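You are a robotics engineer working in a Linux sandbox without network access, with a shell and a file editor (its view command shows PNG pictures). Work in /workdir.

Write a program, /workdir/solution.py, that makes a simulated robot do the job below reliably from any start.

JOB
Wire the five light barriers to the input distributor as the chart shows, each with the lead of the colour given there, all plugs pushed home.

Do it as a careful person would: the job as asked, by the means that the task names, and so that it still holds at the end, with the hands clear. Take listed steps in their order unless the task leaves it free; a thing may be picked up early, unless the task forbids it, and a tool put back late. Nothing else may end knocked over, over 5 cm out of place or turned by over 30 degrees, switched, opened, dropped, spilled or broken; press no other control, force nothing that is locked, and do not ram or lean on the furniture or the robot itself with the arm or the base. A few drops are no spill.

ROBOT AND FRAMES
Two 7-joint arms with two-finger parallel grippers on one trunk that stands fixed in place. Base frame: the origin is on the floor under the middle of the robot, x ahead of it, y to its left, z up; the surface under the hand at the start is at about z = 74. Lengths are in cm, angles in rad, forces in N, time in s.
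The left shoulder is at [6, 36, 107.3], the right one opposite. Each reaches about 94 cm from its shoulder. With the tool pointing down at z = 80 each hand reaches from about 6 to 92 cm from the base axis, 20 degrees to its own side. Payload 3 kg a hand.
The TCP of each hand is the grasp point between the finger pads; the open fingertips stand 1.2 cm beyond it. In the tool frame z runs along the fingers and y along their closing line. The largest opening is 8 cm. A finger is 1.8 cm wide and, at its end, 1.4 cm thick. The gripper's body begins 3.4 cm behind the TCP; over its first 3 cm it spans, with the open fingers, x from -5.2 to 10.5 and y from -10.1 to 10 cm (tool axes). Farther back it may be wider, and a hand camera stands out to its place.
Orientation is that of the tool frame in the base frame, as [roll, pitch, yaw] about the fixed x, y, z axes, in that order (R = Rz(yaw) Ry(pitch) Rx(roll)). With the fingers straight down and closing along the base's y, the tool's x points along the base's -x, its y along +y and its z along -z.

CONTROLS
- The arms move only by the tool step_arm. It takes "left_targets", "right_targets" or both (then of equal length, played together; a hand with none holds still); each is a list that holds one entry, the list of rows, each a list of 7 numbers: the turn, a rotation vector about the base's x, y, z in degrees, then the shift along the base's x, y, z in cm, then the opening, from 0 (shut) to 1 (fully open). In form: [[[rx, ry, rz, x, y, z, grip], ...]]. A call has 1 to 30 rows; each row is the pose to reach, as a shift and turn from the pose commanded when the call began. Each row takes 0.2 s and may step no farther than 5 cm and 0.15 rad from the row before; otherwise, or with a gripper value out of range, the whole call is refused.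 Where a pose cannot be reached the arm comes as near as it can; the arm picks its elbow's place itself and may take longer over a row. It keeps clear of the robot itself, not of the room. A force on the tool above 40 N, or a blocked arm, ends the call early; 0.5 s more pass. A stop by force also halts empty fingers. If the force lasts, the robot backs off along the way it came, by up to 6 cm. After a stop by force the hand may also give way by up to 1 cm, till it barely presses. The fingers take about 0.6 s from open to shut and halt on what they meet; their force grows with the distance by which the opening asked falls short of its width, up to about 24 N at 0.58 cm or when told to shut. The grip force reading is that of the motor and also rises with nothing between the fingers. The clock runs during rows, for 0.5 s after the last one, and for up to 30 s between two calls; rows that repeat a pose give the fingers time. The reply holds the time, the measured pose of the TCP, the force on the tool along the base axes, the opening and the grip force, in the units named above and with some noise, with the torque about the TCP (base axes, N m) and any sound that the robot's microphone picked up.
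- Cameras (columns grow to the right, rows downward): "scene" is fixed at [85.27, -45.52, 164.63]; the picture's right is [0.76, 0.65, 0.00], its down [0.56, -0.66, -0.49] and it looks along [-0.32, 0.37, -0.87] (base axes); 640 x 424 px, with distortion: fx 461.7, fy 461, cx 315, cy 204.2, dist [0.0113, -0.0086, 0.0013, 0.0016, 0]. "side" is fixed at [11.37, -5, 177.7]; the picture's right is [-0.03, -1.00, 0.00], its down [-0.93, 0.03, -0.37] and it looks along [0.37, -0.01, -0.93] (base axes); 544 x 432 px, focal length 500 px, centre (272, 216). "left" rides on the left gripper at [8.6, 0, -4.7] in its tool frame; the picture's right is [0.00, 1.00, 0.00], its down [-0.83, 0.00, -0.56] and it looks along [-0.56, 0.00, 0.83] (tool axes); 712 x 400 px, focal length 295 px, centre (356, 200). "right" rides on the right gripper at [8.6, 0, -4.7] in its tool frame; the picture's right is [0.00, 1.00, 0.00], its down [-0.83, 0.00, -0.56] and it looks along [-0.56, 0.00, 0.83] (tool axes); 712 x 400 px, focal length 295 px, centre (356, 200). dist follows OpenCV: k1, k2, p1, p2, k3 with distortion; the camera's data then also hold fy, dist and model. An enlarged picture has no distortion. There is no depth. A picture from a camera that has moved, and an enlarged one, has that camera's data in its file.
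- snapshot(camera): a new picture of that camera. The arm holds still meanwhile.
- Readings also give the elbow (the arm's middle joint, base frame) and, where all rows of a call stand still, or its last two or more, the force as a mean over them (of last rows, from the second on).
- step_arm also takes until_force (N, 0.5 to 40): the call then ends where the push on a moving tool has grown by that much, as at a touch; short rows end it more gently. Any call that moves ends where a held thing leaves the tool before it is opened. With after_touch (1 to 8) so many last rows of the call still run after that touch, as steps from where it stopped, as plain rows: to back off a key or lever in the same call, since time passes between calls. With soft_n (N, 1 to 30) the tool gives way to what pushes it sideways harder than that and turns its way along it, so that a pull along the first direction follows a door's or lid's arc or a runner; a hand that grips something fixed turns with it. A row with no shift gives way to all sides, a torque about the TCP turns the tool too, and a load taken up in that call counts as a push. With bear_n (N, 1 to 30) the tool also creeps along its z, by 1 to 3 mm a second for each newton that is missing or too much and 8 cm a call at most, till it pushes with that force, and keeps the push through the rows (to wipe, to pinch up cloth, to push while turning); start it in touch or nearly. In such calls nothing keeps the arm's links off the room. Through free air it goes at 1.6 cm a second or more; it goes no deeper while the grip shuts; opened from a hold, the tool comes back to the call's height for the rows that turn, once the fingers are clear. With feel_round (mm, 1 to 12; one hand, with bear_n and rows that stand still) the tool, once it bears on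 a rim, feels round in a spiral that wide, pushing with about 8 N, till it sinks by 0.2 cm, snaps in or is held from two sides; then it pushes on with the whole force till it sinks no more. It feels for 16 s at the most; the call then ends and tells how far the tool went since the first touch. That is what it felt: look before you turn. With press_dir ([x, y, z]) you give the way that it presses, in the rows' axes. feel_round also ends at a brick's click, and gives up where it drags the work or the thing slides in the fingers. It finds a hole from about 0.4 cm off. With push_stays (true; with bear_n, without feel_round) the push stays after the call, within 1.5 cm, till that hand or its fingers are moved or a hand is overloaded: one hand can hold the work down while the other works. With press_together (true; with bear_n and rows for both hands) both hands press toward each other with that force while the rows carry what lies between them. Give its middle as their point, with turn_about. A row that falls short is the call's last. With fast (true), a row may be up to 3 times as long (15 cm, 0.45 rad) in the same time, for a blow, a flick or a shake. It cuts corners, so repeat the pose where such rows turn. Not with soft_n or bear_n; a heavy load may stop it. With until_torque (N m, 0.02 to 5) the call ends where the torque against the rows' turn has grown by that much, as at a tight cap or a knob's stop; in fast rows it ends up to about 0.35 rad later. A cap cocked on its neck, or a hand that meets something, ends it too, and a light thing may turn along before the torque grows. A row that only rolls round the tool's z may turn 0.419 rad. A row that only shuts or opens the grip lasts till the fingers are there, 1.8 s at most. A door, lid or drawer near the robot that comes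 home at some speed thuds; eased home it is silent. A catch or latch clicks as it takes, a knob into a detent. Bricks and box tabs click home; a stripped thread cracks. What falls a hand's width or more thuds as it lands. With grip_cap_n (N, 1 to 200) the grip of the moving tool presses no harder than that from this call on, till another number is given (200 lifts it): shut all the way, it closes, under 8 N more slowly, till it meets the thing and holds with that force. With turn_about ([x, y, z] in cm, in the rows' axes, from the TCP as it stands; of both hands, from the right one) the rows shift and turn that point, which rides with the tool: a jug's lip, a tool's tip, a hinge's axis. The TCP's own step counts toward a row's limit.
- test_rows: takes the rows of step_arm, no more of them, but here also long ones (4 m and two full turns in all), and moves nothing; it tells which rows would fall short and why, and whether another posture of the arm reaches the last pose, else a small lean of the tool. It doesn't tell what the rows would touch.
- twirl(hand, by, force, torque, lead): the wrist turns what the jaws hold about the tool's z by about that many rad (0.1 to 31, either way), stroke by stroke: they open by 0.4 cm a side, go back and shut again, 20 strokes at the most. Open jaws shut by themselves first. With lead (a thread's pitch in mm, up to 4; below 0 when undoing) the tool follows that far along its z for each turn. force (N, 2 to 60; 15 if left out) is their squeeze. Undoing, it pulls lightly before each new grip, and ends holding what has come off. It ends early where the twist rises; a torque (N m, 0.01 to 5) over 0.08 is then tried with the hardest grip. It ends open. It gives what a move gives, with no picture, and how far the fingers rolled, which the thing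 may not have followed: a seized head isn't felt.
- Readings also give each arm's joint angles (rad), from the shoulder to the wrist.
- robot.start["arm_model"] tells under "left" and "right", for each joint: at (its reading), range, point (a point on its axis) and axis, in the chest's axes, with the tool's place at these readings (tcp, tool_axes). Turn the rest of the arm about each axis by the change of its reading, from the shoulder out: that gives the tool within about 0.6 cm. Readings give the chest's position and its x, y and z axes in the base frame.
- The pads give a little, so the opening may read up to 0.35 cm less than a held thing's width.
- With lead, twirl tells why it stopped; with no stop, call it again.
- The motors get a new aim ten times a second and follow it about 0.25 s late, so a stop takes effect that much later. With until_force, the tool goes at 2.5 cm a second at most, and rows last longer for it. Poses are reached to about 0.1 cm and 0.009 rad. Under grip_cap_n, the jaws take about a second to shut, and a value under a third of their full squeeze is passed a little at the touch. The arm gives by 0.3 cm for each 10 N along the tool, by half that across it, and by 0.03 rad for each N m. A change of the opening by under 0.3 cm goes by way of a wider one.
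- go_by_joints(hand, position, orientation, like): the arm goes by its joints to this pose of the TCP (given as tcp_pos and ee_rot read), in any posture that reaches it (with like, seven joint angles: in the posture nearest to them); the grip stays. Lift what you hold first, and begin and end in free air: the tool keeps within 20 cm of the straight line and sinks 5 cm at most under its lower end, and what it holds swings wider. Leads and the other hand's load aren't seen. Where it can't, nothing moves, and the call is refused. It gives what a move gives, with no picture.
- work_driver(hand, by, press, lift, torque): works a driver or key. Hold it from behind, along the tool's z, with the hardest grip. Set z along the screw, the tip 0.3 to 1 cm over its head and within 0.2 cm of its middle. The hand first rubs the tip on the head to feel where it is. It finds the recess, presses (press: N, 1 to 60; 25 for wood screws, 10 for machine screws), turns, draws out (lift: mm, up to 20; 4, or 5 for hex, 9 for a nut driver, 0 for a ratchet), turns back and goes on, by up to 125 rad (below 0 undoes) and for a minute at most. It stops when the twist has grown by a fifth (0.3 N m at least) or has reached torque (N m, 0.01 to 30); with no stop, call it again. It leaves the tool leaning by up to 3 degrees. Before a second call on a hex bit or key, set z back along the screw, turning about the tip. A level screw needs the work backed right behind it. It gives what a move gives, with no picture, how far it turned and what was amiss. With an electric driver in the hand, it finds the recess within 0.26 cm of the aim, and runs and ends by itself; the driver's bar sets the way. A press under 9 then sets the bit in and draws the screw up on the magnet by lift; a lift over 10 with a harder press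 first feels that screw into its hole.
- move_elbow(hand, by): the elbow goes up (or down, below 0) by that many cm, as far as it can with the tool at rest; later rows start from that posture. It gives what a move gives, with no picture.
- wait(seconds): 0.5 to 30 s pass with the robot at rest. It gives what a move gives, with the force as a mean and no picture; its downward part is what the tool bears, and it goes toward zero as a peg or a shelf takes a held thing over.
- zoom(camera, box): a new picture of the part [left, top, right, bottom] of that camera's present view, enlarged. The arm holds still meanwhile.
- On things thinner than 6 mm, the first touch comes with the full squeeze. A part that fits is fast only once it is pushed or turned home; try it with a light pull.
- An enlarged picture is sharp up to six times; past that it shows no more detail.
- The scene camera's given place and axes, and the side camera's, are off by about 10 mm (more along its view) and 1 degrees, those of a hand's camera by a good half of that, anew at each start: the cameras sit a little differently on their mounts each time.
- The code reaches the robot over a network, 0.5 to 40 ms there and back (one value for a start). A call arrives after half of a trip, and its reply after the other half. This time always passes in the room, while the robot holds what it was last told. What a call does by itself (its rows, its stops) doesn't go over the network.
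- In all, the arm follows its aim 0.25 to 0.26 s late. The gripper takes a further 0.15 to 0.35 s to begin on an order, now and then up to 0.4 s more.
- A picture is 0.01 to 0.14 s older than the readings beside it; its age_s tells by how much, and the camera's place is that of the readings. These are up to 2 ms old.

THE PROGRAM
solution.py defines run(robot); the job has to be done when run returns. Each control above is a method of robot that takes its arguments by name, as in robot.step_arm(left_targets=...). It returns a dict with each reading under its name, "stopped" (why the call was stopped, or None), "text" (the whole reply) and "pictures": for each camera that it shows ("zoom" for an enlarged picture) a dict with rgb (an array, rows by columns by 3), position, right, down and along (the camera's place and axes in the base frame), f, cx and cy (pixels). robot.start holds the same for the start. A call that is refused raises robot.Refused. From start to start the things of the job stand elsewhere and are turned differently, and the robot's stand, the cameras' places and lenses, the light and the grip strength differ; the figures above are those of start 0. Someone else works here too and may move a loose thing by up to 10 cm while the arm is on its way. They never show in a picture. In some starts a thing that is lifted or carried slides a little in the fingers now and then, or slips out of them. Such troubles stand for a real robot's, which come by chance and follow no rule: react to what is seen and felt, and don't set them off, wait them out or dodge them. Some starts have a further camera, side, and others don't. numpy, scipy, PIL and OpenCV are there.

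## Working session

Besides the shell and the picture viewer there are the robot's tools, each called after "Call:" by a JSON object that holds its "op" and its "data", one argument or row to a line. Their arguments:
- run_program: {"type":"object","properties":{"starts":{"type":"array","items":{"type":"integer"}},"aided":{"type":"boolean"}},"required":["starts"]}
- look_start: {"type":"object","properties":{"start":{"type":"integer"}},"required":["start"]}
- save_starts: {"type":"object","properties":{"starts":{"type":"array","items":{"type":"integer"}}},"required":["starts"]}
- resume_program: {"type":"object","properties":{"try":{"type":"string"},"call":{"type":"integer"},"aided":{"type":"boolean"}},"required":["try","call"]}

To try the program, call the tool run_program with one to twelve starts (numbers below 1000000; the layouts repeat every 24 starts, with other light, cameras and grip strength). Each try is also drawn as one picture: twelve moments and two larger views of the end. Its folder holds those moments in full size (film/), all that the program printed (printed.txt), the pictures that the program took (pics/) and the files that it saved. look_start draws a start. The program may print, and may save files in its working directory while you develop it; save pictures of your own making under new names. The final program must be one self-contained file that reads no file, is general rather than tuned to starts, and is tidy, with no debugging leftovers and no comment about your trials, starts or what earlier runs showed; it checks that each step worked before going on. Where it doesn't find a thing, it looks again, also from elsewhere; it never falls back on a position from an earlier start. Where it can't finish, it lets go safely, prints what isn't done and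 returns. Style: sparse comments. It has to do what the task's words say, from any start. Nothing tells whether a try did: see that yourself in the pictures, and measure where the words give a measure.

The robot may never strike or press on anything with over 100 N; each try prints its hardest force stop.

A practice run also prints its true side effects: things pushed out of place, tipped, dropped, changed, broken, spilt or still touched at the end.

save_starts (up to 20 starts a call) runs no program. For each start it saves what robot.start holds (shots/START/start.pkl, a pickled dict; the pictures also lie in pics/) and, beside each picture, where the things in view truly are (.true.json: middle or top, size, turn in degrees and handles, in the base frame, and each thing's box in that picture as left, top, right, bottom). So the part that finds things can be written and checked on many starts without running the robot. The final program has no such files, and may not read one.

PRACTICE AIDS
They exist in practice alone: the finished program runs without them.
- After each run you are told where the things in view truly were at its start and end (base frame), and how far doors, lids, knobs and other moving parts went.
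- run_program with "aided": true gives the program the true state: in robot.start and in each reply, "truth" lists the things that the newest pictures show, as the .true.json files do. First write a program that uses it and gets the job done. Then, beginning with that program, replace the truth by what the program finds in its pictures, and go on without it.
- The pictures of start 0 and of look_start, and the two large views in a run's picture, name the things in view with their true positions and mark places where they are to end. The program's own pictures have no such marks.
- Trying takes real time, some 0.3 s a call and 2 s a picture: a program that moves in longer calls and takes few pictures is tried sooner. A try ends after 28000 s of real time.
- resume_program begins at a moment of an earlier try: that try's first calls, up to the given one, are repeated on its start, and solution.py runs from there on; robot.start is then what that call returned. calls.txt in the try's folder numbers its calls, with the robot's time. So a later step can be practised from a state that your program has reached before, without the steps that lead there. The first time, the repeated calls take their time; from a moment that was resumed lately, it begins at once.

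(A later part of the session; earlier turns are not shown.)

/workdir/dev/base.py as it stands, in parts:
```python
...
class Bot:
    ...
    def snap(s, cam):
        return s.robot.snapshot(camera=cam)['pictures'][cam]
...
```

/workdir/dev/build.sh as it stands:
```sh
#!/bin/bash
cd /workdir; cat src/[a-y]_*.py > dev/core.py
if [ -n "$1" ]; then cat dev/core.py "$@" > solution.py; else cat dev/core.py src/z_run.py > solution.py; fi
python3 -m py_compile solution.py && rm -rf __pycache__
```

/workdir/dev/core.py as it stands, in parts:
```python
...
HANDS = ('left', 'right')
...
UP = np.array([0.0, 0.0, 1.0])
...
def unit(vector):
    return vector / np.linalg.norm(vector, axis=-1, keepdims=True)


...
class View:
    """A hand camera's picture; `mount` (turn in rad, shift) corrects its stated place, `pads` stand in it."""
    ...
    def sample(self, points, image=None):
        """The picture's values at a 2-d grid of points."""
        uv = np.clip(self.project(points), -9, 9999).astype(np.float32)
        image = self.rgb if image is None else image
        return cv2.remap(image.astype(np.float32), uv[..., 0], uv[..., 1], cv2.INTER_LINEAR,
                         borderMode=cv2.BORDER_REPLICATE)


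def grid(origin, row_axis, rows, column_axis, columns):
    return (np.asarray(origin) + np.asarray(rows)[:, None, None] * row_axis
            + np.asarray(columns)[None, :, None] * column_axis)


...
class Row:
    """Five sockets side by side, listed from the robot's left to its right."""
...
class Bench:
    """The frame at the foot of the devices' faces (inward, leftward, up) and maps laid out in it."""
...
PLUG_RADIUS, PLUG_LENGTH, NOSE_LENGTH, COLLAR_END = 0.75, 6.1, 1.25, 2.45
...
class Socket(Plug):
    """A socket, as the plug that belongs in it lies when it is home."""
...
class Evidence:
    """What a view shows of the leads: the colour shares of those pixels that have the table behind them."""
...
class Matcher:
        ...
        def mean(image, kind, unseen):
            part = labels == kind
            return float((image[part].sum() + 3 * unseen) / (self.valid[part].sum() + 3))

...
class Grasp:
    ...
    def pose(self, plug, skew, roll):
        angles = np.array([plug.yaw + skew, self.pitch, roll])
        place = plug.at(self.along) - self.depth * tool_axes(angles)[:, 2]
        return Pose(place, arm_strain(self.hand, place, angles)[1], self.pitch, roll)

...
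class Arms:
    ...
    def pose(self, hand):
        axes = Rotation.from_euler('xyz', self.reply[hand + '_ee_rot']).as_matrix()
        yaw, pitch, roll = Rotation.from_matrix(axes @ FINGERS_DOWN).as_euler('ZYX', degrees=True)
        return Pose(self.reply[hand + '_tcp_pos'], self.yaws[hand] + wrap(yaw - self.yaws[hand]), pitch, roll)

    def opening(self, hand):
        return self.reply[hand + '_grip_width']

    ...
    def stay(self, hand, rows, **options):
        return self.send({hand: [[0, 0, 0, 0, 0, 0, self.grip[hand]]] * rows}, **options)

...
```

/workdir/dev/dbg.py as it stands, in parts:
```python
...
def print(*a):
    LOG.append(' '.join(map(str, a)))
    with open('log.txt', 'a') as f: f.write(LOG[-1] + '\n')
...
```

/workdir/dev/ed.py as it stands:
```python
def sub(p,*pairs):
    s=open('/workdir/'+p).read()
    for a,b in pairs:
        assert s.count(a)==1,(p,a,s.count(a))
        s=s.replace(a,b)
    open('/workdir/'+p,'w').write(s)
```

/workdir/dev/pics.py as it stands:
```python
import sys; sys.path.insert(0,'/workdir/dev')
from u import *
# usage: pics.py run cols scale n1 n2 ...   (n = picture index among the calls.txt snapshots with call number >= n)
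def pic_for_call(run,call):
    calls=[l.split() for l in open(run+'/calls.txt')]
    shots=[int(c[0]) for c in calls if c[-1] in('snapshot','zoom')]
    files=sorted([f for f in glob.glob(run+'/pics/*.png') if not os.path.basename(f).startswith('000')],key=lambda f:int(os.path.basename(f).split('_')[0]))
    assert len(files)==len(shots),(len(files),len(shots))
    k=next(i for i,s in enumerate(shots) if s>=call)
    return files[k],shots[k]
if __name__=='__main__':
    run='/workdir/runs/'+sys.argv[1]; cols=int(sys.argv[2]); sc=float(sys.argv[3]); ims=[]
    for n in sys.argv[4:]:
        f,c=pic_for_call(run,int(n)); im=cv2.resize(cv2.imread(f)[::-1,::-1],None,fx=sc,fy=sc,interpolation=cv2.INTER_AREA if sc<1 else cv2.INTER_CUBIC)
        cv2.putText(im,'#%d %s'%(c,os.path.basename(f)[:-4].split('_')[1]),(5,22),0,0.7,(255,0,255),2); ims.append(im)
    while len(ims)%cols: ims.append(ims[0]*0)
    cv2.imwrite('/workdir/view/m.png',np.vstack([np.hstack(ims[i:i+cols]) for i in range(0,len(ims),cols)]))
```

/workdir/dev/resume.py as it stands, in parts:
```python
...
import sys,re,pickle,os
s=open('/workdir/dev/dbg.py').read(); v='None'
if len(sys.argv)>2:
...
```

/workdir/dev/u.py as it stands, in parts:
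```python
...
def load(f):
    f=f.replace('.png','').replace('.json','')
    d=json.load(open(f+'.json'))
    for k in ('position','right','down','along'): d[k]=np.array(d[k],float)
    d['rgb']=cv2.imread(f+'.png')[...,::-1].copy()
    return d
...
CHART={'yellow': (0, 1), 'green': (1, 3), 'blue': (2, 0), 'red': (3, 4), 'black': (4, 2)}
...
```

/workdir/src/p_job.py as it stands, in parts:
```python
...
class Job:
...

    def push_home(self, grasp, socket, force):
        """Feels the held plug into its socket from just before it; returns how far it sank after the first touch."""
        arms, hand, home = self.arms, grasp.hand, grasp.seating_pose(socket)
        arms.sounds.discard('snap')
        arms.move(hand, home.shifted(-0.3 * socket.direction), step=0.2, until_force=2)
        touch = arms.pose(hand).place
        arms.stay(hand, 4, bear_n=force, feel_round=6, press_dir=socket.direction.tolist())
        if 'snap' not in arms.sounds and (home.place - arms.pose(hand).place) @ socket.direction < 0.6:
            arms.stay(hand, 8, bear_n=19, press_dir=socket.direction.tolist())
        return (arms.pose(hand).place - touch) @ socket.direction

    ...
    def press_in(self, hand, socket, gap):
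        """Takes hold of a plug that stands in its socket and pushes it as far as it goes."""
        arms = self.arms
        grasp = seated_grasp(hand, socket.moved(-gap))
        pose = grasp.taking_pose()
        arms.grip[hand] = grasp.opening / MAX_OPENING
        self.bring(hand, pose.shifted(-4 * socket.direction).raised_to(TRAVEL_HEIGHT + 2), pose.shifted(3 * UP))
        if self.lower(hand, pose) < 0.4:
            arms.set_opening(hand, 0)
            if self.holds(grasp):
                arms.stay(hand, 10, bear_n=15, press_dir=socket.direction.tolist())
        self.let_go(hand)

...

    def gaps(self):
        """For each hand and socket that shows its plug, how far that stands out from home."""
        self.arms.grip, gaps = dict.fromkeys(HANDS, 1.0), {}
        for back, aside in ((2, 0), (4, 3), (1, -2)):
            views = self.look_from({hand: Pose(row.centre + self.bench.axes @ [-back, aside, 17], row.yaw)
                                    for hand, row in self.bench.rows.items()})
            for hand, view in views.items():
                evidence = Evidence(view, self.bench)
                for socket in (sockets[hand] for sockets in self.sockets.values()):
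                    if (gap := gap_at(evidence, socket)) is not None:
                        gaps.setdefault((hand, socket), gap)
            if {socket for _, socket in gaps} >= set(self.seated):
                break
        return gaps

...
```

```bash
cd /workdir && cat runs/029_start104/log.txt | cut -c1-150
```

```text
above [72.59, -13.39, 81.8] [0.3, 0.3, -0.6] 2.42 [] [[73.5, -13.4, 78.2]]
held [72.53, -13.44, 78.73] [-0.6, -0.7, -0.3] 1.38 [] [[73.5, -13.4, 78.2]]
in [72.53, -13.44, 78.72] [-0.1, 0.1, 2.8] 1.38 [] [[73.5, -13.4, 78.2]]
in [72.53, -13.44, 78.72] [-0.3, -0.5, 1.7] 1.38 [] 
in [72.53, -13.44, 78.73] [-3.1, -1.0, 1.9] 1.38 [] [[73.5, -13.4, 78.2]]
in [72.53, -13.44, 78.73] [-3.1, -0.9, 2.0] 1.38 [] 
in [72.53, -13.44, 78.73] [-2.5, -0.7, 1.9] 1.38 [] [[73.5, -13.4, 78.2]]
in [72.53, -13.43, 78.73] [-5.8, -1.4, 3.0] 1.38 [] 
in [72.53, -13.43, 78.73] [-4.8, -1.8, 3.1] 1.38 [] [[73.5, -13.4, 78.2]]
in [72.53, -13.43, 78.73] [-4.8, -2.3, 2.2] 1.38 [] 
in [72.53, -13.43, 78.73] [-5.9, -2.1, 2.1] 1.38 [] [[73.5, -13.4, 78.2]]
in [72.56, -13.43, 78.73] [-9.1, -1.7, 3.3] 1.38 [] 
in [72.61, -13.42, 78.68] [-9.0, -1.4, 5.1] 1.38 [] [[73.6, -13.4, 78.2]]
in [72.61, -13.42, 78.68] [-9.1, -1.4, 4.0] 1.38 [] 
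in [72.61, -13.42, 78.68] [-9.3, -1.6, 4.2] 1.38 [] [[73.6, -13.4, 78.2]]
in [72.66, -13.42, 78.68] [-9.6, -2.0, 4.9] 1.38 [] 
in [72.66, -13.42, 78.68] [-8.5, -2.5, 5.3] 1.38 [] [[73.6, -13.4, 78.2]]
in [72.66, -13.42, 78.68] [-9.7, -2.8, 5.1] 1.38 [] 
in [72.66, -13.42, 78.68] [-9.5, -2.1, 3.7] 1.38 [] [[73.6, -13.4, 78.2]]
in [72.66, -13.42, 78.68] [-9.3, -2.4, 3.9] 1.38 [] 
in [72.68, -13.41, 78.7] [-14.0, -0.9, 4.3] 1.38 [] [[73.6, -13.4, 78.2]]
out [72.68, -13.41, 78.69] [-12.9, -1.2, 5.1] 1.38 [] [[73.6, -13.4, 78.2]]
out [72.68, -13.4, 78.69] [-9.2, -1.4, 2.5] 1.38 [] 
out [72.68, -13.4, 78.69] [-8.6, -2.3, 3.1] 1.38 [] [[73.6, -13.4, 78.2]]
out [72.68, -13.4, 78.69] [-9.2, -2.2, 2.5] 1.38 [] 
out [72.68, -13.4, 78.68] [-4.7, -2.4, 4.7] 1.38 [] [[73.6, -13.4, 78.2]]
out [72.68, -13.4, 78.69] [-5.7, -2.3, 2.9] 1.38 [] 
out [72.68, -13.4, 78.69] [-4.6, -2.4, 2.3] 1.38 [] [[73.6, -13.4, 78.2]]
out [72.68, -13.4, 78.69] [-5.5, -2.2, 2.9] 1.38 [] 
out [72.67, -13.4, 78.69] [-2.0, -1.3, 1.1] 1.38 [] [[73.6, -13.4, 78.2]]
out [72.67, -13.41, 78.69] [-2.4, -1.2, 1.8] 1.38 [] 
out [72.67, -13.41, 78.69] [-3.0, -0.2, 1.2] 1.38 [] [[73.6, -13.4, 78.2]]
out [72.67, -13.42, 78.68] [-1.2, 2.3, 0.0] 1.38 [] 
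out [72.67, -13.41, 78.68] [1.1, 1.3, 0.0] 1.38 [] [[73.6, -13.4, 78.2]]
out [72.67, -13.41, 78.68] [-0.2, 0.1, 0.4] 1.38 [] 
out [72.67, -13.41, 78.68] [-0.5, 0.4, 0.4] 1.38 [] [[73.6, -13.4, 78.2]]
out [72.67, -13.41, 78.68] [1.3, 0.8, 0.2] 1.38 [] 
out [72.67, -13.42, 78.68] [3.2, 0.9, 0.5] 1.38 [] [[73.6, -13.4, 78.2]]
out [72.67, -13.42, 78.68] [3.0, 1.5, 0.2] 1.38 [] 
out [72.67, -13.42, 78.67] [6.3, 0.3, -0.6] 1.38 [] [[73.6, -13.4, 78.2]]
out [72.66, -13.42, 78.68] [6.7, 0.8, 0.5] 1.38 [] 
out [72.66, -13.42, 78.68] [6.4, 0.2, -0.1] 1.38 [] [[73.6, -13.4, 78.2]]
out [72.66, -13.42, 78.68] [6.5, 0.6, -0.3] 1.38 [] 
out [72.62, -13.44, 78.68] [7.0, 0.6, -0.1] 1.38 [] [[73.6, -13.4, 78.2]]
out [72.59, -13.44, 78.68] [8.4, 1.3, 0.2] 1.38 [] 
out [72.59, -13.44, 78.68] [8.6, 2.0, 0.0] 1.38 [] [[73.6, -13.4, 78.2]]
out [72.59, -13.45, 78.68] [8.4, 1.6, 1.1] 1.38 [] 
out [72.59, -13.45, 78.68] [9.3, 2.4, 0.6] 1.38 [] [[73.6, -13.4, 78.2]]
out [72.59, -13.45, 78.68] [8.6, 1.7, -0.7] 1.38 [] 
out [72.54, -13.43, 78.67] [9.2, 0.1, 0.0] 1.38 [] [[73.5, -13.4, 78.2]]
out [72.5, -13.43, 78.67] [8.9, 1.0, 0.1] 1.38 [] 
out [72.37, -13.43, 78.68] [8.1, 2.0, -0.2] 1.38 [] [[73.3, -13.4, 78.2]]
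out [72.37, -13.43, 78.68] [9.0, 2.1, 0.1] 1.38 [] 
out [72.34, -13.43, 78.68] [9.0, 1.5, 0.0] 1.38 [] [[73.3, -13.4, 78.2]]
out [72.29, -13.44, 78.68] [9.3, 1.5, 0.1] 1.38 [] 
out [72.29, -13.44, 78.68] [9.0, 1.8, 0.0] 1.38 [] [[73.3, -13.4, 78.2]]
out [72.29, -13.44, 78.68] [8.4, 1.9, -0.8] 1.38 [] 
out [72.15, -13.43, 78.68] [4.1, 0.9, 0.4] 1.38 [] [[73.1, -13.4, 78.2]]
out [72.01, -13.43, 78.69] [4.0, -0.2, 0.3] 1.38 [] 
out [72.01, -13.43, 78.69] [2.9, -0.1, 0.0] 1.38 [] [[73.0, -13.4, 78.2]]
out [72.01, -13.42, 78.69] [3.6, -0.7, -0.2] 1.38 [] 
out [71.92, -13.42, 78.69] [3.2, 0.1, 1.3] 1.38 [] [[72.9, -13.4, 78.2]]
out [71.92, -13.42, 78.69] [3.4, 0.3, 0.6] 1.38 [] 
out [71.92, -13.42, 78.69] [3.1, 0.0, 0.4] 1.38 [] [[72.9, -13.4, 78.2]]
out [71.92, -13.42, 78.69] [2.9, 0.2, 1.1] 1.38 [] 
out [71.92, -13.42, 78.69] [2.1, -0.3, 0.9] 1.38 [] [[72.9, -13.4, 78.2]]
out [71.83, -13.43, 78.7] [3.0, 0.2, 0.8] 1.38 [] 
out [71.83, -13.43, 78.7] [3.8, -0.3, 0.3] 1.38 [] [[72.8, -13.4, 78.2]]
out [71.57, -13.42, 78.7] [-0.9, -0.9, -0.8] 1.38 ['heard: pop'] 
out [71.57, -13.42, 78.7] [-1.1, -0.1, -0.2] 1.38 [] [[72.6, -13.4, 78.2]]
out [71.57, -13.42, 78.7] [1.0, -0.5, 0.3] 1.38 [] 
out [71.57, -13.42, 78.7] [-0.4, -1.0, 0.0] 1.38 [] [[72.6, -13.4, 78.2]]
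out [71.57, -13.42, 78.7] [-0.5, -0.8, 0.4] 1.38 [] 
out [71.48, -13.44, 78.68] [-0.3, 0.0, 0.4] 1.38 [] [[72.5, -13.4, 78.2]]
out [71.48, -13.43, 78.69] [-0.1, 0.7, -0.1] 1.38 [] 
in2 [71.48, -13.43, 78.69] [0.4, 0.6, 0.3] 1.38 [] [[72.5, -13.4, 78.2]]
in2 [71.48, -13.43, 78.69] [0.4, -0.2, 0.1] 1.38 [] 
in2 [71.58, -13.43, 78.69] [-1.3, -0.3, -0.8] 1.38 [] [[72.6, -13.4, 78.2]]
in2 [71.58, -13.43, 78.69] [-0.2, -1.2, -0.6] 1.38 [] 
in2 [71.65, -13.4, 78.71] [-1.8, -0.3, 0.4] 1.38 [] [[72.6, -13.4, 78.2]]
in2 [71.65, -13.4, 78.71] [-2.0, -1.3, -0.4] 1.38 [] 
in2 [71.65, -13.4, 78.71] [-1.7, -1.6, -0.7] 1.38 [] [[72.6, -13.4, 78.2]]
in2 [71.65, -13.4, 78.71] [-1.6, -2.1, -0.2] 1.38 [] 
in2 [71.7, -13.4, 78.71] [-3.4, -0.8, -0.6] 1.38 [] [[72.7, -13.4, 78.2]]
in2 [71.7, -13.4, 78.71] [-3.4, -2.1, 0.4] 1.38 [] 
in2 [71.72, -13.42, 78.7] [-2.6, -2.7, 0.4] 1.38 [] [[72.7, -13.4, 78.2]]
in2 [71.72, -13.42, 78.7] [-2.8, -2.6, 0.4] 1.38 [] 
in2 [71.8, -13.42, 78.69] [-3.9, -2.3, 2.7] 1.38 [] [[72.8, -13.4, 78.2]]
in2 [71.8, -13.42, 78.7] [-3.8, -2.3, 0.7] 1.38 [] 
in2 [71.83, -13.42, 78.69] [-4.5, -2.7, 2.1] 1.38 [] [[72.8, -13.4, 78.2]]
in2 [71.86, -13.42, 78.68] [-3.4, -0.5, 0.6] 1.38 [] 
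in2 [71.86, -13.42, 78.68] [-2.8, -0.8, 1.1] 1.38 [] [[72.9, -13.4, 78.2]]
in2 [71.93, -13.43, 78.7] [-3.5, -1.2, 2.5] 1.38 [] 
in2 [71.97, -13.43, 78.71] [-3.0, -1.4, 1.4] 1.38 [] [[73.0, -13.4, 78.2]]
in2 [71.97, -13.43, 78.71] [-3.2, -2.5, 1.5] 1.38 [] 
in2 [71.97, -13.43, 78.71] [-2.8, -0.8, 1.3] 1.38 [] [[73.0, -13.4, 78.2]]
in2 [71.97, -13.43, 78.71] [-2.3, -1.4, 1.1] 1.38 [] 
in2 [72.0, -13.44, 78.68] [-3.9, -1.5, 2.7] 1.38 [] [[73.0, -13.4, 78.2]]
in2 [72.0, -13.44, 78.68] [-4.0, -0.5, 2.1] 1.38 [] 
in2 [72.02, -13.43, 78.68] [-5.1, -2.7, 2.9] 1.38 [] [[73.0, -13.4, 78.2]]
in2 [72.09, -13.43, 78.69] [-4.7, -3.0, 2.2] 1.38 [] 
in2 [72.09, -13.43, 78.69] [-5.8, -2.2, 1.9] 1.38 [] [[73.1, -13.4, 78.2]]
in2 [72.12, -13.44, 78.69] [-7.1, -1.5, 1.6] 1.38 [] 
in2 [72.12, -13.44, 78.69] [-7.0, -2.1, 1.1] 1.38 [] [[73.1, -13.4, 78.2]]
in2 [72.12, -13.44, 78.69] [-6.7, -1.4, 3.2] 1.38 [] 
in2 [72.14, -13.4, 78.69] [-6.8, -1.1, 4.5] 1.38 [] [[73.1, -13.4, 78.2]]
in2 [72.15, -13.4, 78.7] [-7.5, -1.0, 2.6] 1.38 [] 
in2 [72.24, -13.41, 78.7] [-11.1, -2.8, 4.0] 1.38 [] [[73.2, -13.4, 78.2]]
in2 [72.24, -13.41, 78.7] [-9.4, -2.8, 1.5] 1.38 [] 
in2 [72.24, -13.41, 78.7] [-10.0, -3.7, 3.4] 1.38 [] [[73.2, -13.4, 78.2]]
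in2 [72.27, -13.41, 78.7] [-11.0, -2.5, 3.1] 1.38 [] 
in2 [72.27, -13.41, 78.7] [-11.0, -2.3, 3.1] 1.38 [] [[73.2, -13.4, 78.2]]
in2 [72.3, -13.39, 78.65] [-11.3, -3.1, 4.0] 1.38 [] 
in2 [72.3, -13.39, 78.65] [-12.1, -3.1, 2.5] 1.38 [] [[73.2, -13.4, 78.2]]
in2 [72.3, -13.39, 78.65] [-11.4, -3.5, 3.4] 1.38 [] 
in2 [72.3, -13.39, 78.65] [-10.5, -3.6, 3.6] 1.38 [] [[73.2, -13.4, 78.1]]
in2 [72.46, -13.39, 78.66] [-9.0, -3.4, 2.9] 1.38 [] 
in2 [72.52, -13.42, 78.66] [-8.7, -2.8, 2.0] 1.38 ['heard: snap'] [[73.5, -13.4, 78.2]]
in2 [72.52, -13.42, 78.66] [-7.8, -1.8, 2.4] 1.38 [] 
in2 [72.58, -13.41, 78.67] [-8.4, -3.2, 2.4] 1.38 [] [[73.6, -13.4, 78.2]]
in2 [72.58, -13.41, 78.67] [-9.0, -2.3, 2.7] 1.38 [] 
in2 [72.58, -13.41, 78.67] [-8.6, -3.1, 1.3] 1.38 [] [[73.6, -13.4, 78.2]]
in2 [72.61, -13.41, 78.68] [-7.9, -2.4, 0.7] 1.38 [] 
in2 [72.67, -13.41, 78.68] [-9.2, -2.3, 1.2] 1.38 [] [[73.6, -13.4, 78.2]]
in2 [72.67, -13.41, 78.68] [-8.6, -1.4, 2.6] 1.38 [] 
in2 [72.67, -13.41, 78.68] [-10.9, -2.5, 2.9] 1.38 [] [[73.6, -13.4, 78.2]]
released [72.86, -13.29, 88.11] [-0.3, 0.4, 0.0] 2.56 [] [[73.6, -13.4, 78.2]]
above [72.53, -21.86, 81.75] [0.2, 0.5, -0.4] 2.36 [] [[73.6, -21.8, 78.2]]
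held [72.46, -21.77, 78.72] [-0.9, 0.2, 0.2] 1.37 [] [[73.6, -21.8, 78.2]]
in [72.46, -21.77, 78.72] [-0.8, 1.7, -0.6] 1.37 [] [[73.6, -21.8, 78.2]]
in [72.46, -21.77, 78.72] [-0.5, 1.5, -0.1] 1.37 [] 
in [72.46, -21.77, 78.72] [-0.4, 0.0, 0.2] 1.37 [] [[73.6, -21.8, 78.2]]
in [72.46, -21.77, 78.72] [-2.1, -0.2, 1.1] 1.37 [] 
in [72.46, -21.77, 78.72] [-2.7, -0.4, 0.5] 1.37 [] [[73.6, -21.8, 78.2]]
in [72.46, -21.77, 78.72] [-3.3, 0.2, 0.6] 1.37 [] 
in [72.46, -21.77, 78.72] [-7.1, -1.5, 2.0] 1.37 [] [[73.6, -21.8, 78.2]]
in [72.47, -21.78, 78.71] [-8.0, -0.5, 3.5] 1.37 [] 
in [72.55, -21.81, 78.72] [-10.1, -1.9, 4.2] 1.37 [] [[73.6, -21.8, 78.2]]
in [72.55, -21.81, 78.72] [-10.3, -1.1, 4.4] 1.37 [] 
in [72.55, -21.81, 78.72] [-11.6, -0.8, 3.7] 1.37 [] [[73.6, -21.8, 78.2]]
in [72.55, -21.81, 78.72] [-10.9, -0.8, 1.9] 1.37 [] 
in [72.55, -21.81, 78.72] [-11.1, -0.7, 2.5] 1.37 [] [[73.6, -21.8, 78.2]]
in [72.55, -21.81, 78.72] [-11.4, -1.0, 2.9] 1.37 [] 
in [72.55, -21.82, 78.72] [-12.5, -0.7, 3.0] 1.37 [] [[73.6, -21.8, 78.2]]
out [72.55, -21.82, 78.72] [-12.1, 1.1, 3.0] 1.37 [] [[73.6, -21.8, 78.2]]
out [72.55, -21.82, 78.72] [-12.2, 0.4, 3.6] 1.37 [] 
out [72.56, -21.82, 78.72] [-10.5, -1.5, 2.7] 1.37 [] [[73.6, -21.8, 78.2]]
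out [72.56, -21.82, 78.72] [-11.3, -1.2, 2.8] 1.37 [] 
out [72.56, -21.82, 78.72] [-7.6, 0.0, 1.1] 1.37 [] [[73.6, -21.8, 78.2]]
out [72.56, -21.82, 78.72] [-7.7, -0.3, 2.2] 1.37 [] 
out [72.56, -21.82, 78.72] [-7.8, 0.5, 1.3] 1.37 [] [[73.6, -21.8, 78.2]]
out [72.55, -21.83, 78.72] [-4.3, 1.6, 1.2] 1.37 [] 
out [72.55, -21.83, 78.72] [-4.1, 0.3, 0.8] 1.37 [] [[73.6, -21.8, 78.2]]
out [72.55, -21.83, 78.71] [0.6, -0.6, -0.3] 1.37 [] 
out [72.55, -21.83, 78.71] [-0.6, -0.1, 0.8] 1.37 [] [[73.6, -21.8, 78.2]]
out [72.55, -21.83, 78.71] [-0.4, 1.3, 0.3] 1.37 [] 
out [72.55, -21.82, 78.71] [-0.6, 0.2, 2.9] 1.37 [] [[73.6, -21.8, 78.2]]
out [72.55, -21.82, 78.71] [-0.7, 0.3, 2.5] 1.37 [] 
out [72.55, -21.82, 78.71] [-0.9, -0.2, 3.7] 1.37 [] [[73.6, -21.8, 78.2]]
out [72.55, -21.82, 78.71] [-0.3, 0.3, 2.8] 1.37 [] 
out [72.55, -21.83, 78.71] [3.8, 0.8, 0.4] 1.37 [] [[73.6, -21.8, 78.2]]
out [72.55, -21.82, 78.71] [3.8, 0.1, -0.9] 1.37 [] 
out [72.55, -21.82, 78.71] [4.0, -0.2, 0.1] 1.37 [] [[73.6, -21.8, 78.2]]
out [72.55, -21.83, 78.7] [7.8, 0.3, -0.3] 1.37 [] 
out [72.54, -21.83, 78.7] [7.6, 1.6, -0.2] 1.37 [] [[73.6, -21.8, 78.2]]
out [72.47, -21.81, 78.7] [8.4, 2.3, 0.3] 1.37 [] 
out [72.47, -21.81, 78.7] [9.4, 0.3, 0.0] 1.37 [] [[73.6, -21.8, 78.2]]
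out [72.47, -21.81, 78.7] [8.6, 1.2, -0.3] 1.37 [] 
out [72.41, -21.81, 78.69] [9.3, 0.9, 0.0] 1.37 [] [[73.5, -21.8, 78.2]]
out [72.41, -21.81, 78.69] [8.9, 1.5, 0.3] 1.37 [] 
out [72.36, -21.81, 78.69] [8.5, 0.5, -1.0] 1.37 [] [[73.5, -21.8, 78.2]]
out [72.36, -21.81, 78.69] [8.8, 1.0, 0.2] 1.37 [] 
out [72.35, -21.81, 78.71] [8.4, 0.6, 0.6] 1.37 [] [[73.4, -21.8, 78.2]]
out [72.35, -21.81, 78.71] [8.5, 0.8, 0.2] 1.37 [] 
out [72.35, -21.81, 78.71] [8.7, 1.7, 0.2] 1.37 [] [[73.4, -21.8, 78.2]]
out [72.31, -21.81, 78.71] [8.8, 1.2, -1.3] 1.37 [] 
out [72.31, -21.81, 78.71] [9.1, 1.0, -0.4] 1.37 [] [[73.4, -21.8, 78.2]]
out [72.23, -21.8, 78.71] [9.4, -0.3, 0.0] 1.37 [] 
out [72.19, -21.81, 78.71] [8.2, 1.3, 0.7] 1.37 [] [[73.3, -21.8, 78.2]]
out [72.19, -21.81, 78.71] [8.1, 1.3, 0.0] 1.37 [] 
out [72.19, -21.81, 78.71] [7.8, 1.0, 0.0] 1.37 [] [[73.3, -21.8, 78.2]]
out [71.99, -21.81, 78.71] [3.5, 0.0, 0.5] 1.37 [] 
out [71.99, -21.81, 78.71] [4.2, 0.2, -0.6] 1.37 [] [[73.1, -21.8, 78.2]]
out [71.84, -21.8, 78.7] [2.7, 0.0, 0.2] 1.37 [] 
out [71.8, -21.79, 78.7] [2.2, -0.4, -0.1] 1.37 [] [[72.9, -21.8, 78.2]]
out [71.8, -21.79, 78.7] [2.2, -0.4, -1.0] 1.37 [] 
out [71.8, -21.79, 78.7] [2.6, -0.3, 0.4] 1.37 [] [[72.9, -21.8, 78.2]]
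out [71.75, -21.8, 78.7] [3.0, -0.4, 0.1] 1.37 [] 
out [71.61, -21.81, 78.7] [-0.3, -1.2, -0.4] 1.37 [] [[72.7, -21.8, 78.2]]
out [71.51, -21.82, 78.71] [0.3, 0.6, 0.6] 1.37 ['heard: pop'] 
out [71.51, -21.82, 78.71] [0.2, 0.3, 0.5] 1.37 [] [[72.6, -21.8, 78.2]]
out [71.51, -21.82, 78.71] [-0.6, 0.0, 0.7] 1.37 [] 
out [71.51, -21.82, 78.71] [-1.2, 1.7, -0.3] 1.37 [] [[72.6, -21.8, 78.2]]
out [71.51, -21.82, 78.71] [0.4, 0.2, 0.4] 1.37 [] 
out [71.42, -21.82, 78.71] [-0.5, 1.2, -0.7] 1.37 [] [[72.5, -21.8, 78.2]]
out [71.4, -21.79, 78.71] [1.0, -2.3, -0.3] 1.37 [] 
in2 [71.4, -21.8, 78.71] [0.1, -0.7, 0.8] 1.37 [] [[72.5, -21.8, 78.2]]
in2 [71.4, -21.8, 78.71] [-0.5, -0.5, 0.5] 1.37 [] 
in2 [71.4, -21.8, 78.71] [0.2, -0.8, 0.2] 1.37 [] [[72.5, -21.8, 78.2]]
in2 [71.41, -21.8, 78.69] [0.2, 0.6, 2.5] 1.37 [] 
in2 [71.47, -21.8, 78.68] [0.9, -1.2, -0.1] 1.37 [] [[72.6, -21.8, 78.2]]
in2 [71.51, -21.78, 78.68] [-1.2, -1.6, -0.7] 1.37 [] 
in2 [71.51, -21.77, 78.68] [-1.9, -1.3, -0.2] 1.37 [] [[72.6, -21.8, 78.2]]
in2 [71.56, -21.77, 78.68] [-2.4, -1.9, 1.0] 1.37 [] 
in2 [71.61, -21.8, 78.68] [-3.1, -1.4, 1.5] 1.37 [] [[72.7, -21.8, 78.2]]
in2 [71.61, -21.8, 78.68] [-3.1, -1.7, 0.7] 1.37 [] 
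in2 [71.62, -21.8, 78.68] [-3.2, -1.9, 0.5] 1.37 [] [[72.7, -21.8, 78.2]]
in2 [71.62, -21.8, 78.68] [-3.1, -1.4, 0.2] 1.37 [] 
in2 [71.74, -21.79, 78.69] [-2.7, -3.2, 1.3] 1.37 [] [[72.8, -21.8, 78.2]]
in2 [71.74, -21.79, 78.69] [-2.9, -1.1, 0.9] 1.37 [] 
in2 [71.77, -21.79, 78.69] [-3.5, -1.9, 0.1] 1.37 [] [[72.9, -21.8, 78.2]]
in2 [71.77, -21.79, 78.69] [-3.9, -2.0, 0.7] 1.37 [] 
in2 [71.77, -21.79, 78.69] [-3.3, -2.5, 1.0] 1.37 [] [[72.9, -21.8, 78.2]]
in2 [71.85, -21.78, 78.7] [-2.9, -0.9, 1.6] 1.37 [] 
in2 [71.85, -21.78, 78.7] [-3.1, -1.1, 0.4] 1.37 [] [[73.0, -21.8, 78.2]]
in2 [71.89, -21.78, 78.7] [-4.2, -2.3, 0.4] 1.37 [] 
in2 [71.89, -21.78, 78.7] [-3.9, -1.3, 1.1] 1.37 [] [[73.0, -21.8, 78.2]]
in2 [71.98, -21.77, 78.67] [-5.2, -1.8, 1.2] 1.37 [] 
in2 [71.98, -21.77, 78.67] [-4.5, -1.3, 1.9] 1.37 [] [[73.0, -21.8, 78.2]]
in2 [71.98, -21.77, 78.67] [-4.7, -1.9, 1.4] 1.37 [] 
in2 [71.98, -21.77, 78.67] [-5.9, -2.5, 2.0] 1.37 [] [[73.0, -21.8, 78.2]]
in2 [72.02, -21.77, 78.67] [-7.2, 0.1, 2.2] 1.37 [] 
in2 [72.02, -21.77, 78.67] [-5.7, -0.8, 2.7] 1.37 [] [[73.1, -21.8, 78.2]]
in2 [72.02, -21.77, 78.67] [-7.4, -0.3, 1.3] 1.37 [] 
in2 [72.03, -21.79, 78.66] [-8.4, -0.7, 2.1] 1.37 [] [[73.1, -21.8, 78.2]]
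in2 [72.09, -21.78, 78.7] [-10.1, -2.2, 2.8] 1.37 [] 
in2 [72.09, -21.78, 78.7] [-9.6, -1.2, 2.8] 1.37 [] [[73.2, -21.8, 78.2]]
in2 [72.09, -21.78, 78.7] [-9.4, -1.8, 2.8] 1.37 [] 
in2 [72.09, -21.78, 78.7] [-9.7, -2.2, 1.9] 1.37 [] [[73.2, -21.8, 78.2]]
in2 [72.09, -21.78, 78.7] [-9.3, -1.7, 2.8] 1.37 [] 
in2 [72.11, -21.78, 78.7] [-10.3, -1.9, 3.7] 1.37 [] [[73.2, -21.8, 78.2]]
in2 [72.11, -21.78, 78.7] [-10.2, -1.1, 2.8] 1.37 [] 
in2 [72.27, -21.8, 78.68] [-9.4, -3.0, 2.5] 1.37 [] [[73.4, -21.8, 78.2]]
in2 [72.27, -21.8, 78.68] [-7.5, -0.4, 2.7] 1.37 [] 
in2 [72.35, -21.79, 78.68] [-9.4, -1.7, 1.4] 1.37 [] [[73.4, -21.8, 78.2]]
in2 [72.35, -21.79, 78.68] [-8.8, -2.1, 2.0] 1.37 [] 
in2 [72.35, -21.79, 78.68] [-8.7, -1.9, 2.6] 1.37 [] [[73.4, -21.8, 78.2]]
in2 [72.4, -21.79, 78.68] [-8.0, -1.6, 2.6] 1.37 [] 
in2 [72.46, -21.78, 78.68] [-8.1, -2.0, 2.0] 1.37 ['heard: snap'] [[73.5, -21.8, 78.2]]
in2 [72.46, -21.78, 78.68] [-8.4, -2.3, 2.8] 1.37 [] 
in2 [72.5, -21.78, 78.67] [-9.7, -1.7, 3.2] 1.37 [] [[73.6, -21.8, 78.2]]
in2 [72.55, -21.78, 78.67] [-9.9, -1.9, 2.6] 1.37 [] 
in2 [72.55, -21.78, 78.67] [-9.4, -1.5, 2.4] 1.37 [] [[73.6, -21.8, 78.2]]
in2 [72.55, -21.78, 78.68] [-10.4, -1.8, 0.6] 1.37 [] 
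in2 [72.55, -21.78, 78.68] [-10.6, -1.7, 0.5] 1.37 [] [[73.6, -21.8, 78.2]]
in2 [72.55, -21.78, 78.68] [-10.3, -3.4, 2.8] 1.37 [] 
in2 [72.55, -21.78, 78.68] [-9.9, -2.8, 2.0] 1.37 [] [[73.6, -21.8, 78.2]]
released [72.78, -21.69, 88.01] [-0.3, 0.8, -0.7] 2.58 [] [[73.6, -21.8, 78.2]]
```

```bash
cd /workdir && cat dev/t12.py dev/ed.py && sed -n 1,40p dev/t11.py && ls runs/027_start58 | head -40
```

```text
import sys; sys.path.insert(0,'/workdir/dev')
from u import *
from core import *
from pics import pic_for_call
def replay(run,calls,state=None):
    sts=sorted(glob.glob(f'/workdir/runs/{run}/state*.pkl'),key=lambda f:int(f.split('state')[-1][:-4]))
    st=pickle.load(open([f for f in sts if int(f.split('state')[-1][:-4])<=calls[0]][-1],'rb'))
    b=Bench({h:Row(*v) for h,v in st['rows'].items()})
    socks={c:{h:Socket(l+str(k+1),h,c,b.rows[h].sockets[k],b.rows[h].inward) for h,k,l in zip(HANDS,ks,'BX')} for c,ks in CHART.items()}
    seated=[s for d in socks.values() for s in d.values() if s.name in st['seated']]
    views=[]
    for n in calls:
        f=pic_for_call('/workdir/runs/'+run,n)[0]; p=load(f); h='left' if 'left' in f.split('/')[-1] else 'right'
        place,R=tool_from_pic(p); inner=4-0.15
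        pads=[box_corners(place,R,(-1.2,1.2),(s*inner,s*(inner+2)),(-2,1.45)) for s in (-1,1)]
        views.append(View(p,st['mounts'][h],pads))
    return Layout(b,views,seated),socks,views
def sub(p,*pairs):
    s=open('/workdir/'+p).read()
    for a,b in pairs:
        assert s.count(a)==1,(p,a,s.count(a))
        s=s.replace(a,b)
    open('/workdir/'+p,'w').write(s)
# kinematic dry run of the planner on the recorded layouts
import sys,time; sys.path.insert(0,'/workdir/dev')
from u import *
from core import *
import core
LS=pickle.load(open('/tmp/layouts.pkl','rb'))
class Fake(Layout):
    def __init__(s,bench,leads,seated):
        s.bench,s.seated,s.unseen,s.spoilt=bench,seated,[],[]
        s.loose=[p for c,(a,b,_) in leads.items() for p in (a,b) if p not in seated]
        s.cables={c:np.zeros(bench.shape,np.float32) for c in COLOURS}; s.traces={}
        for c,(a,b,course) in leads.items():
            L=np.concatenate([[0],np.cumsum(flat_distance(course[1:],course[:-1]))]); t=np.arange(0,L[-1],CELL)
            course=np.column_stack([np.interp(t,L,course[:,0]),np.interp(t,L,course[:,1]),0*t+TABLE])
            m=np.zeros(bench.shape,np.uint8); m[bench.index(course)]=1; m=cv2.dilate(m,np.ones((2,2),np.uint8))>0
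            for o in COLOURS: s.cables[o][m]=float(o==c)
            s.traces[c]=course if s.ends(c)[0] is a else course[::-1]
        s.any_cable=np.max(list(s.cables.values()),axis=0)
        s.foreign={c:np.max([v for o,v in s.cables.items() if o!=c],axis=0) for c in COLOURS}
        s.room={c:CELL*ndimage.distance_transform_edt(s.foreign[c]<0.4) for c in COLOURS}
        s.aloft=np.max([np.zeros(bench.shape)]+[s.cables[p.colour]*(flat_distance(bench.cells,p.at(PLUG_LENGTH))<ARCH_LENGTH) for p in seated],axis=0)
def held_plug(g,pose):
    d=heading(pose.angles[0]+g.reversal); m=pose.place+(g.depth+0.1)*pose.axes[:,2]; return Plug(g.plug.colour,m+g.along*d,d)
def line(a,b): return np.array([a.at(6.1),b.at(6.1)])
ims=[]
for s in map(int,sys.argv[1:]):
    L0=LS[s]; L0.guess_missing(); b=L0.bench; socks={c:{h:Socket(c[:3]+h[0],h,c,p.tip-1.25*p.direction,p.direction) for h,p in d.items()} for c,d in sockets_of(b).items()}
    order=sorted(COLOURS,key=lambda c:-len(L0.lying_over(c))+sum(c in L0.lying_over(o) for o in COLOURS))
    leads={c:(*L0.ends(c),L0.traces[c]) for c in order}; seated=[]; att=collections.Counter(); log=[]; shown=False
    ims.append(draw_layout(L0)); t=time.time()
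    for n in range(22):
        L=Fake(b,leads,seated)
        if len(seated)==10: break
        S=list(possible_steps(L,socks,{k[0] for k in att}))
        if not S: log.append('NONE'); break
        st=min(S,key=lambda x:x.cost+3*att[x.key]); att[st.key]+=1; g=st.grasp; c=g.plug.colour
        if st.socket and not shown: shown=True; im=draw_layout(L); cv2.putText(im,str(s),(5,20),0,0.7,(0,0,0),2); ims.append(im)
        o=L.other_end(g.plug)
        if st.socket:
            log.append('%s%.0f'%(st.socket.name,st.cost)); course=seated_course(st.socket,o); seated=seated+[st.socket]
calls.txt
film
film.png
log.txt
pics
printed.txt
solution.py
state027.pkl
state050.pkl
state094.pkl
state117.pkl
state140.pkl
state165.pkl
state190.pkl
state214.pkl
state235.pkl
state256.pkl
state279.pkl
state303.pkl
state345.pkl
state372.pkl
state395.pkl
track.pkl
```

```bash
cd /workdir/dev && cat > gapcal.py <<'E'
# signed collar gaps in the last inspection of each run
from t12 import *
def signed(evidence, socket):
    toward = unit((evidence.view.place - socket.middle) * np.abs(socket.side + UP))
    distances = np.arange(1.6, 4.9, 0.02)
    ridge = grid(socket.tip + 0.68 * toward, -socket.direction, distances, socket.side, np.linspace(-0.35, 0.35, 9))
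    profile = evidence.view.sample(ridge).mean(axis=1)
    unlike_body = np.linalg.norm(profile - np.median(profile[distances > 4.1], axis=0), axis=1)
    edge = ndimage.gaussian_filter1d(unlike_body, 4, order=1)[distances < 4.0].argmin()
    return distances[edge] - COLLAR_END
allg=[]
for d in sorted(glob.glob('/workdir/runs/%s_*'%sys.argv[1])):
    st=pickle.load(open(sorted(glob.glob(d+'/state*.pkl'))[-1],'rb'))
    b=Bench({h:Row(*v) for h,v in st['rows'].items()})
    out=[]
    for h in HANDS:
        p=load(sorted(glob.glob(d+'/pics/*_%s.png'%h))[-1]); e=Evidence(View(p,st['mounts'][h]),b)
        g={ks[h=='right']:signed(e,Socket('',h,c,b.rows[h].sockets[ks[h=='right']],b.rows[h].inward)) for c,ks in CHART.items()}
        out+=[g[k] for k in range(5)]
    allg.append(out)
    print(d[-11:],' '.join('%5.2f'%v for v in out),'| face err',' '.join('%5.2f'%((b.rows[h].centre[0]+2.5)%5-2.5) for h in HANDS),'z',' '.join('%.2f'%b.rows[h].centre[2] for h in HANDS))
a=np.array(allg); print('mean       ',' '.join('%5.2f'%v for v in a.mean(0)),'all %.3f sd %.3f'%(a.mean(),a.std()))
E
python gapcal.py 027
python - <<'E'
from ed import sub
sub('src/p_job.py',
("""    def push_home(self, grasp, socket, force):
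""", """    def push_to_stop(self, hand, socket):
        \"\"\"Pushes the held plug as far as it goes, which is a little beyond its snap.\"\"\"
        self.arms.stay(hand, 8, bear_n=18, press_dir=socket.direction.tolist())

    def push_home(self, grasp, socket, force):
"""),
("""        if 'snap' not in arms.sounds and (home.place - arms.pose(hand).place) @ socket.direction < 0.6:
            arms.stay(hand, 8, bear_n=19, press_dir=socket.direction.tolist())
""", """        if 'snap' in arms.sounds or (home.place - arms.pose(hand).place) @ socket.direction < 0.6:
            self.push_to_stop(hand, socket)
"""),
("""                arms.stay(hand, 10, bear_n=15, press_dir=socket.direction.tolist())
""", """                self.push_to_stop(hand, socket)
"""))
sub('dev/dbg.py',
("""    def gaps(self):
""", """    def push_to_stop(self, hand, socket):
        a = self.arms; p, f = a.pose(hand).place, a.reply[hand + '_ft_force']; s = 'snap' in a.sounds
        super().push_to_stop(hand, socket)
        print('   STOP', socket.name, s, 'extra %.2f' % ((a.pose(hand).place - p) @ socket.direction), 'side', (a.pose(hand).place - p)[1:], f, a.reply[hand + '_ft_force'], 'w', a.opening(hand))
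    def gaps(self):
"""))
E
cd .. && dev/build.sh dev/dbg.py
```

```text
027_start58  0.01 -0.03  0.01 -0.03 -0.01  0.03  0.07  0.03  0.03 -0.01 | face err -0.09  0.05 z 78.14 78.09
027_start59  0.03 -0.03 -0.01 -0.01  0.03 -0.03  0.01  0.01  0.01 -0.05 | face err  0.10 -0.09 z 78.18 78.10
027_start60  0.01 -0.03 -0.03  0.01 -0.01  0.05  0.03  0.01 -0.01  0.01 | face err  0.05 -0.12 z 78.19 78.10
027_start61 -0.03 -0.09 -0.07 -0.05 -0.03 -0.03  0.05 -0.03 -0.03 -0.03 | face err -0.00 -0.01 z 78.23 78.09
027_start62  0.03 -0.01  0.05 -0.01 -0.01  0.01  0.05 -0.01  0.03 -0.05 | face err -0.11  0.12 z 78.12 78.04
027_start63  0.07 -0.01 -0.03 -0.03 -0.03 -0.01  0.03  0.05 -0.01 -0.03 | face err -0.06  0.14 z 78.13 78.11
027_start64 -0.01 -0.07 -0.01  0.01 -0.01 -0.03  0.09  0.01 -0.01  0.01 | face err  0.04 -0.02 z 78.21 78.15
027_start65 -0.01 -0.07 -0.01 -0.01 -0.01 -0.01  0.03 -0.01 -0.03 -0.01 | face err  0.05 -0.10 z 78.16 78.07
027_start66 -0.05 -0.15  0.05 -0.07 -0.11  0.01  0.09  0.03  0.01  0.01 | face err -0.00 -0.03 z 78.12 78.08
027_start67  0.01 -0.07  0.01 -0.05 -0.01  0.03  0.01 -0.03 -0.07 -0.03 | face err -0.01 -0.04 z 78.19 78.08
027_start68  0.05 -0.05 -0.03  0.01  0.03  0.01  0.03  0.03  0.03  0.01 | face err  0.04 -0.13 z 78.20 78.08
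027_start69 -0.01 -0.03  0.07  0.01 -0.01  0.03  0.03 -0.01 -0.03 -0.01 | face err -0.01  0.13 z 78.16 78.08
mean         0.01 -0.05  0.00 -0.02 -0.01  0.01  0.04  0.01 -0.01 -0.01 all -0.004 sd 0.038
```

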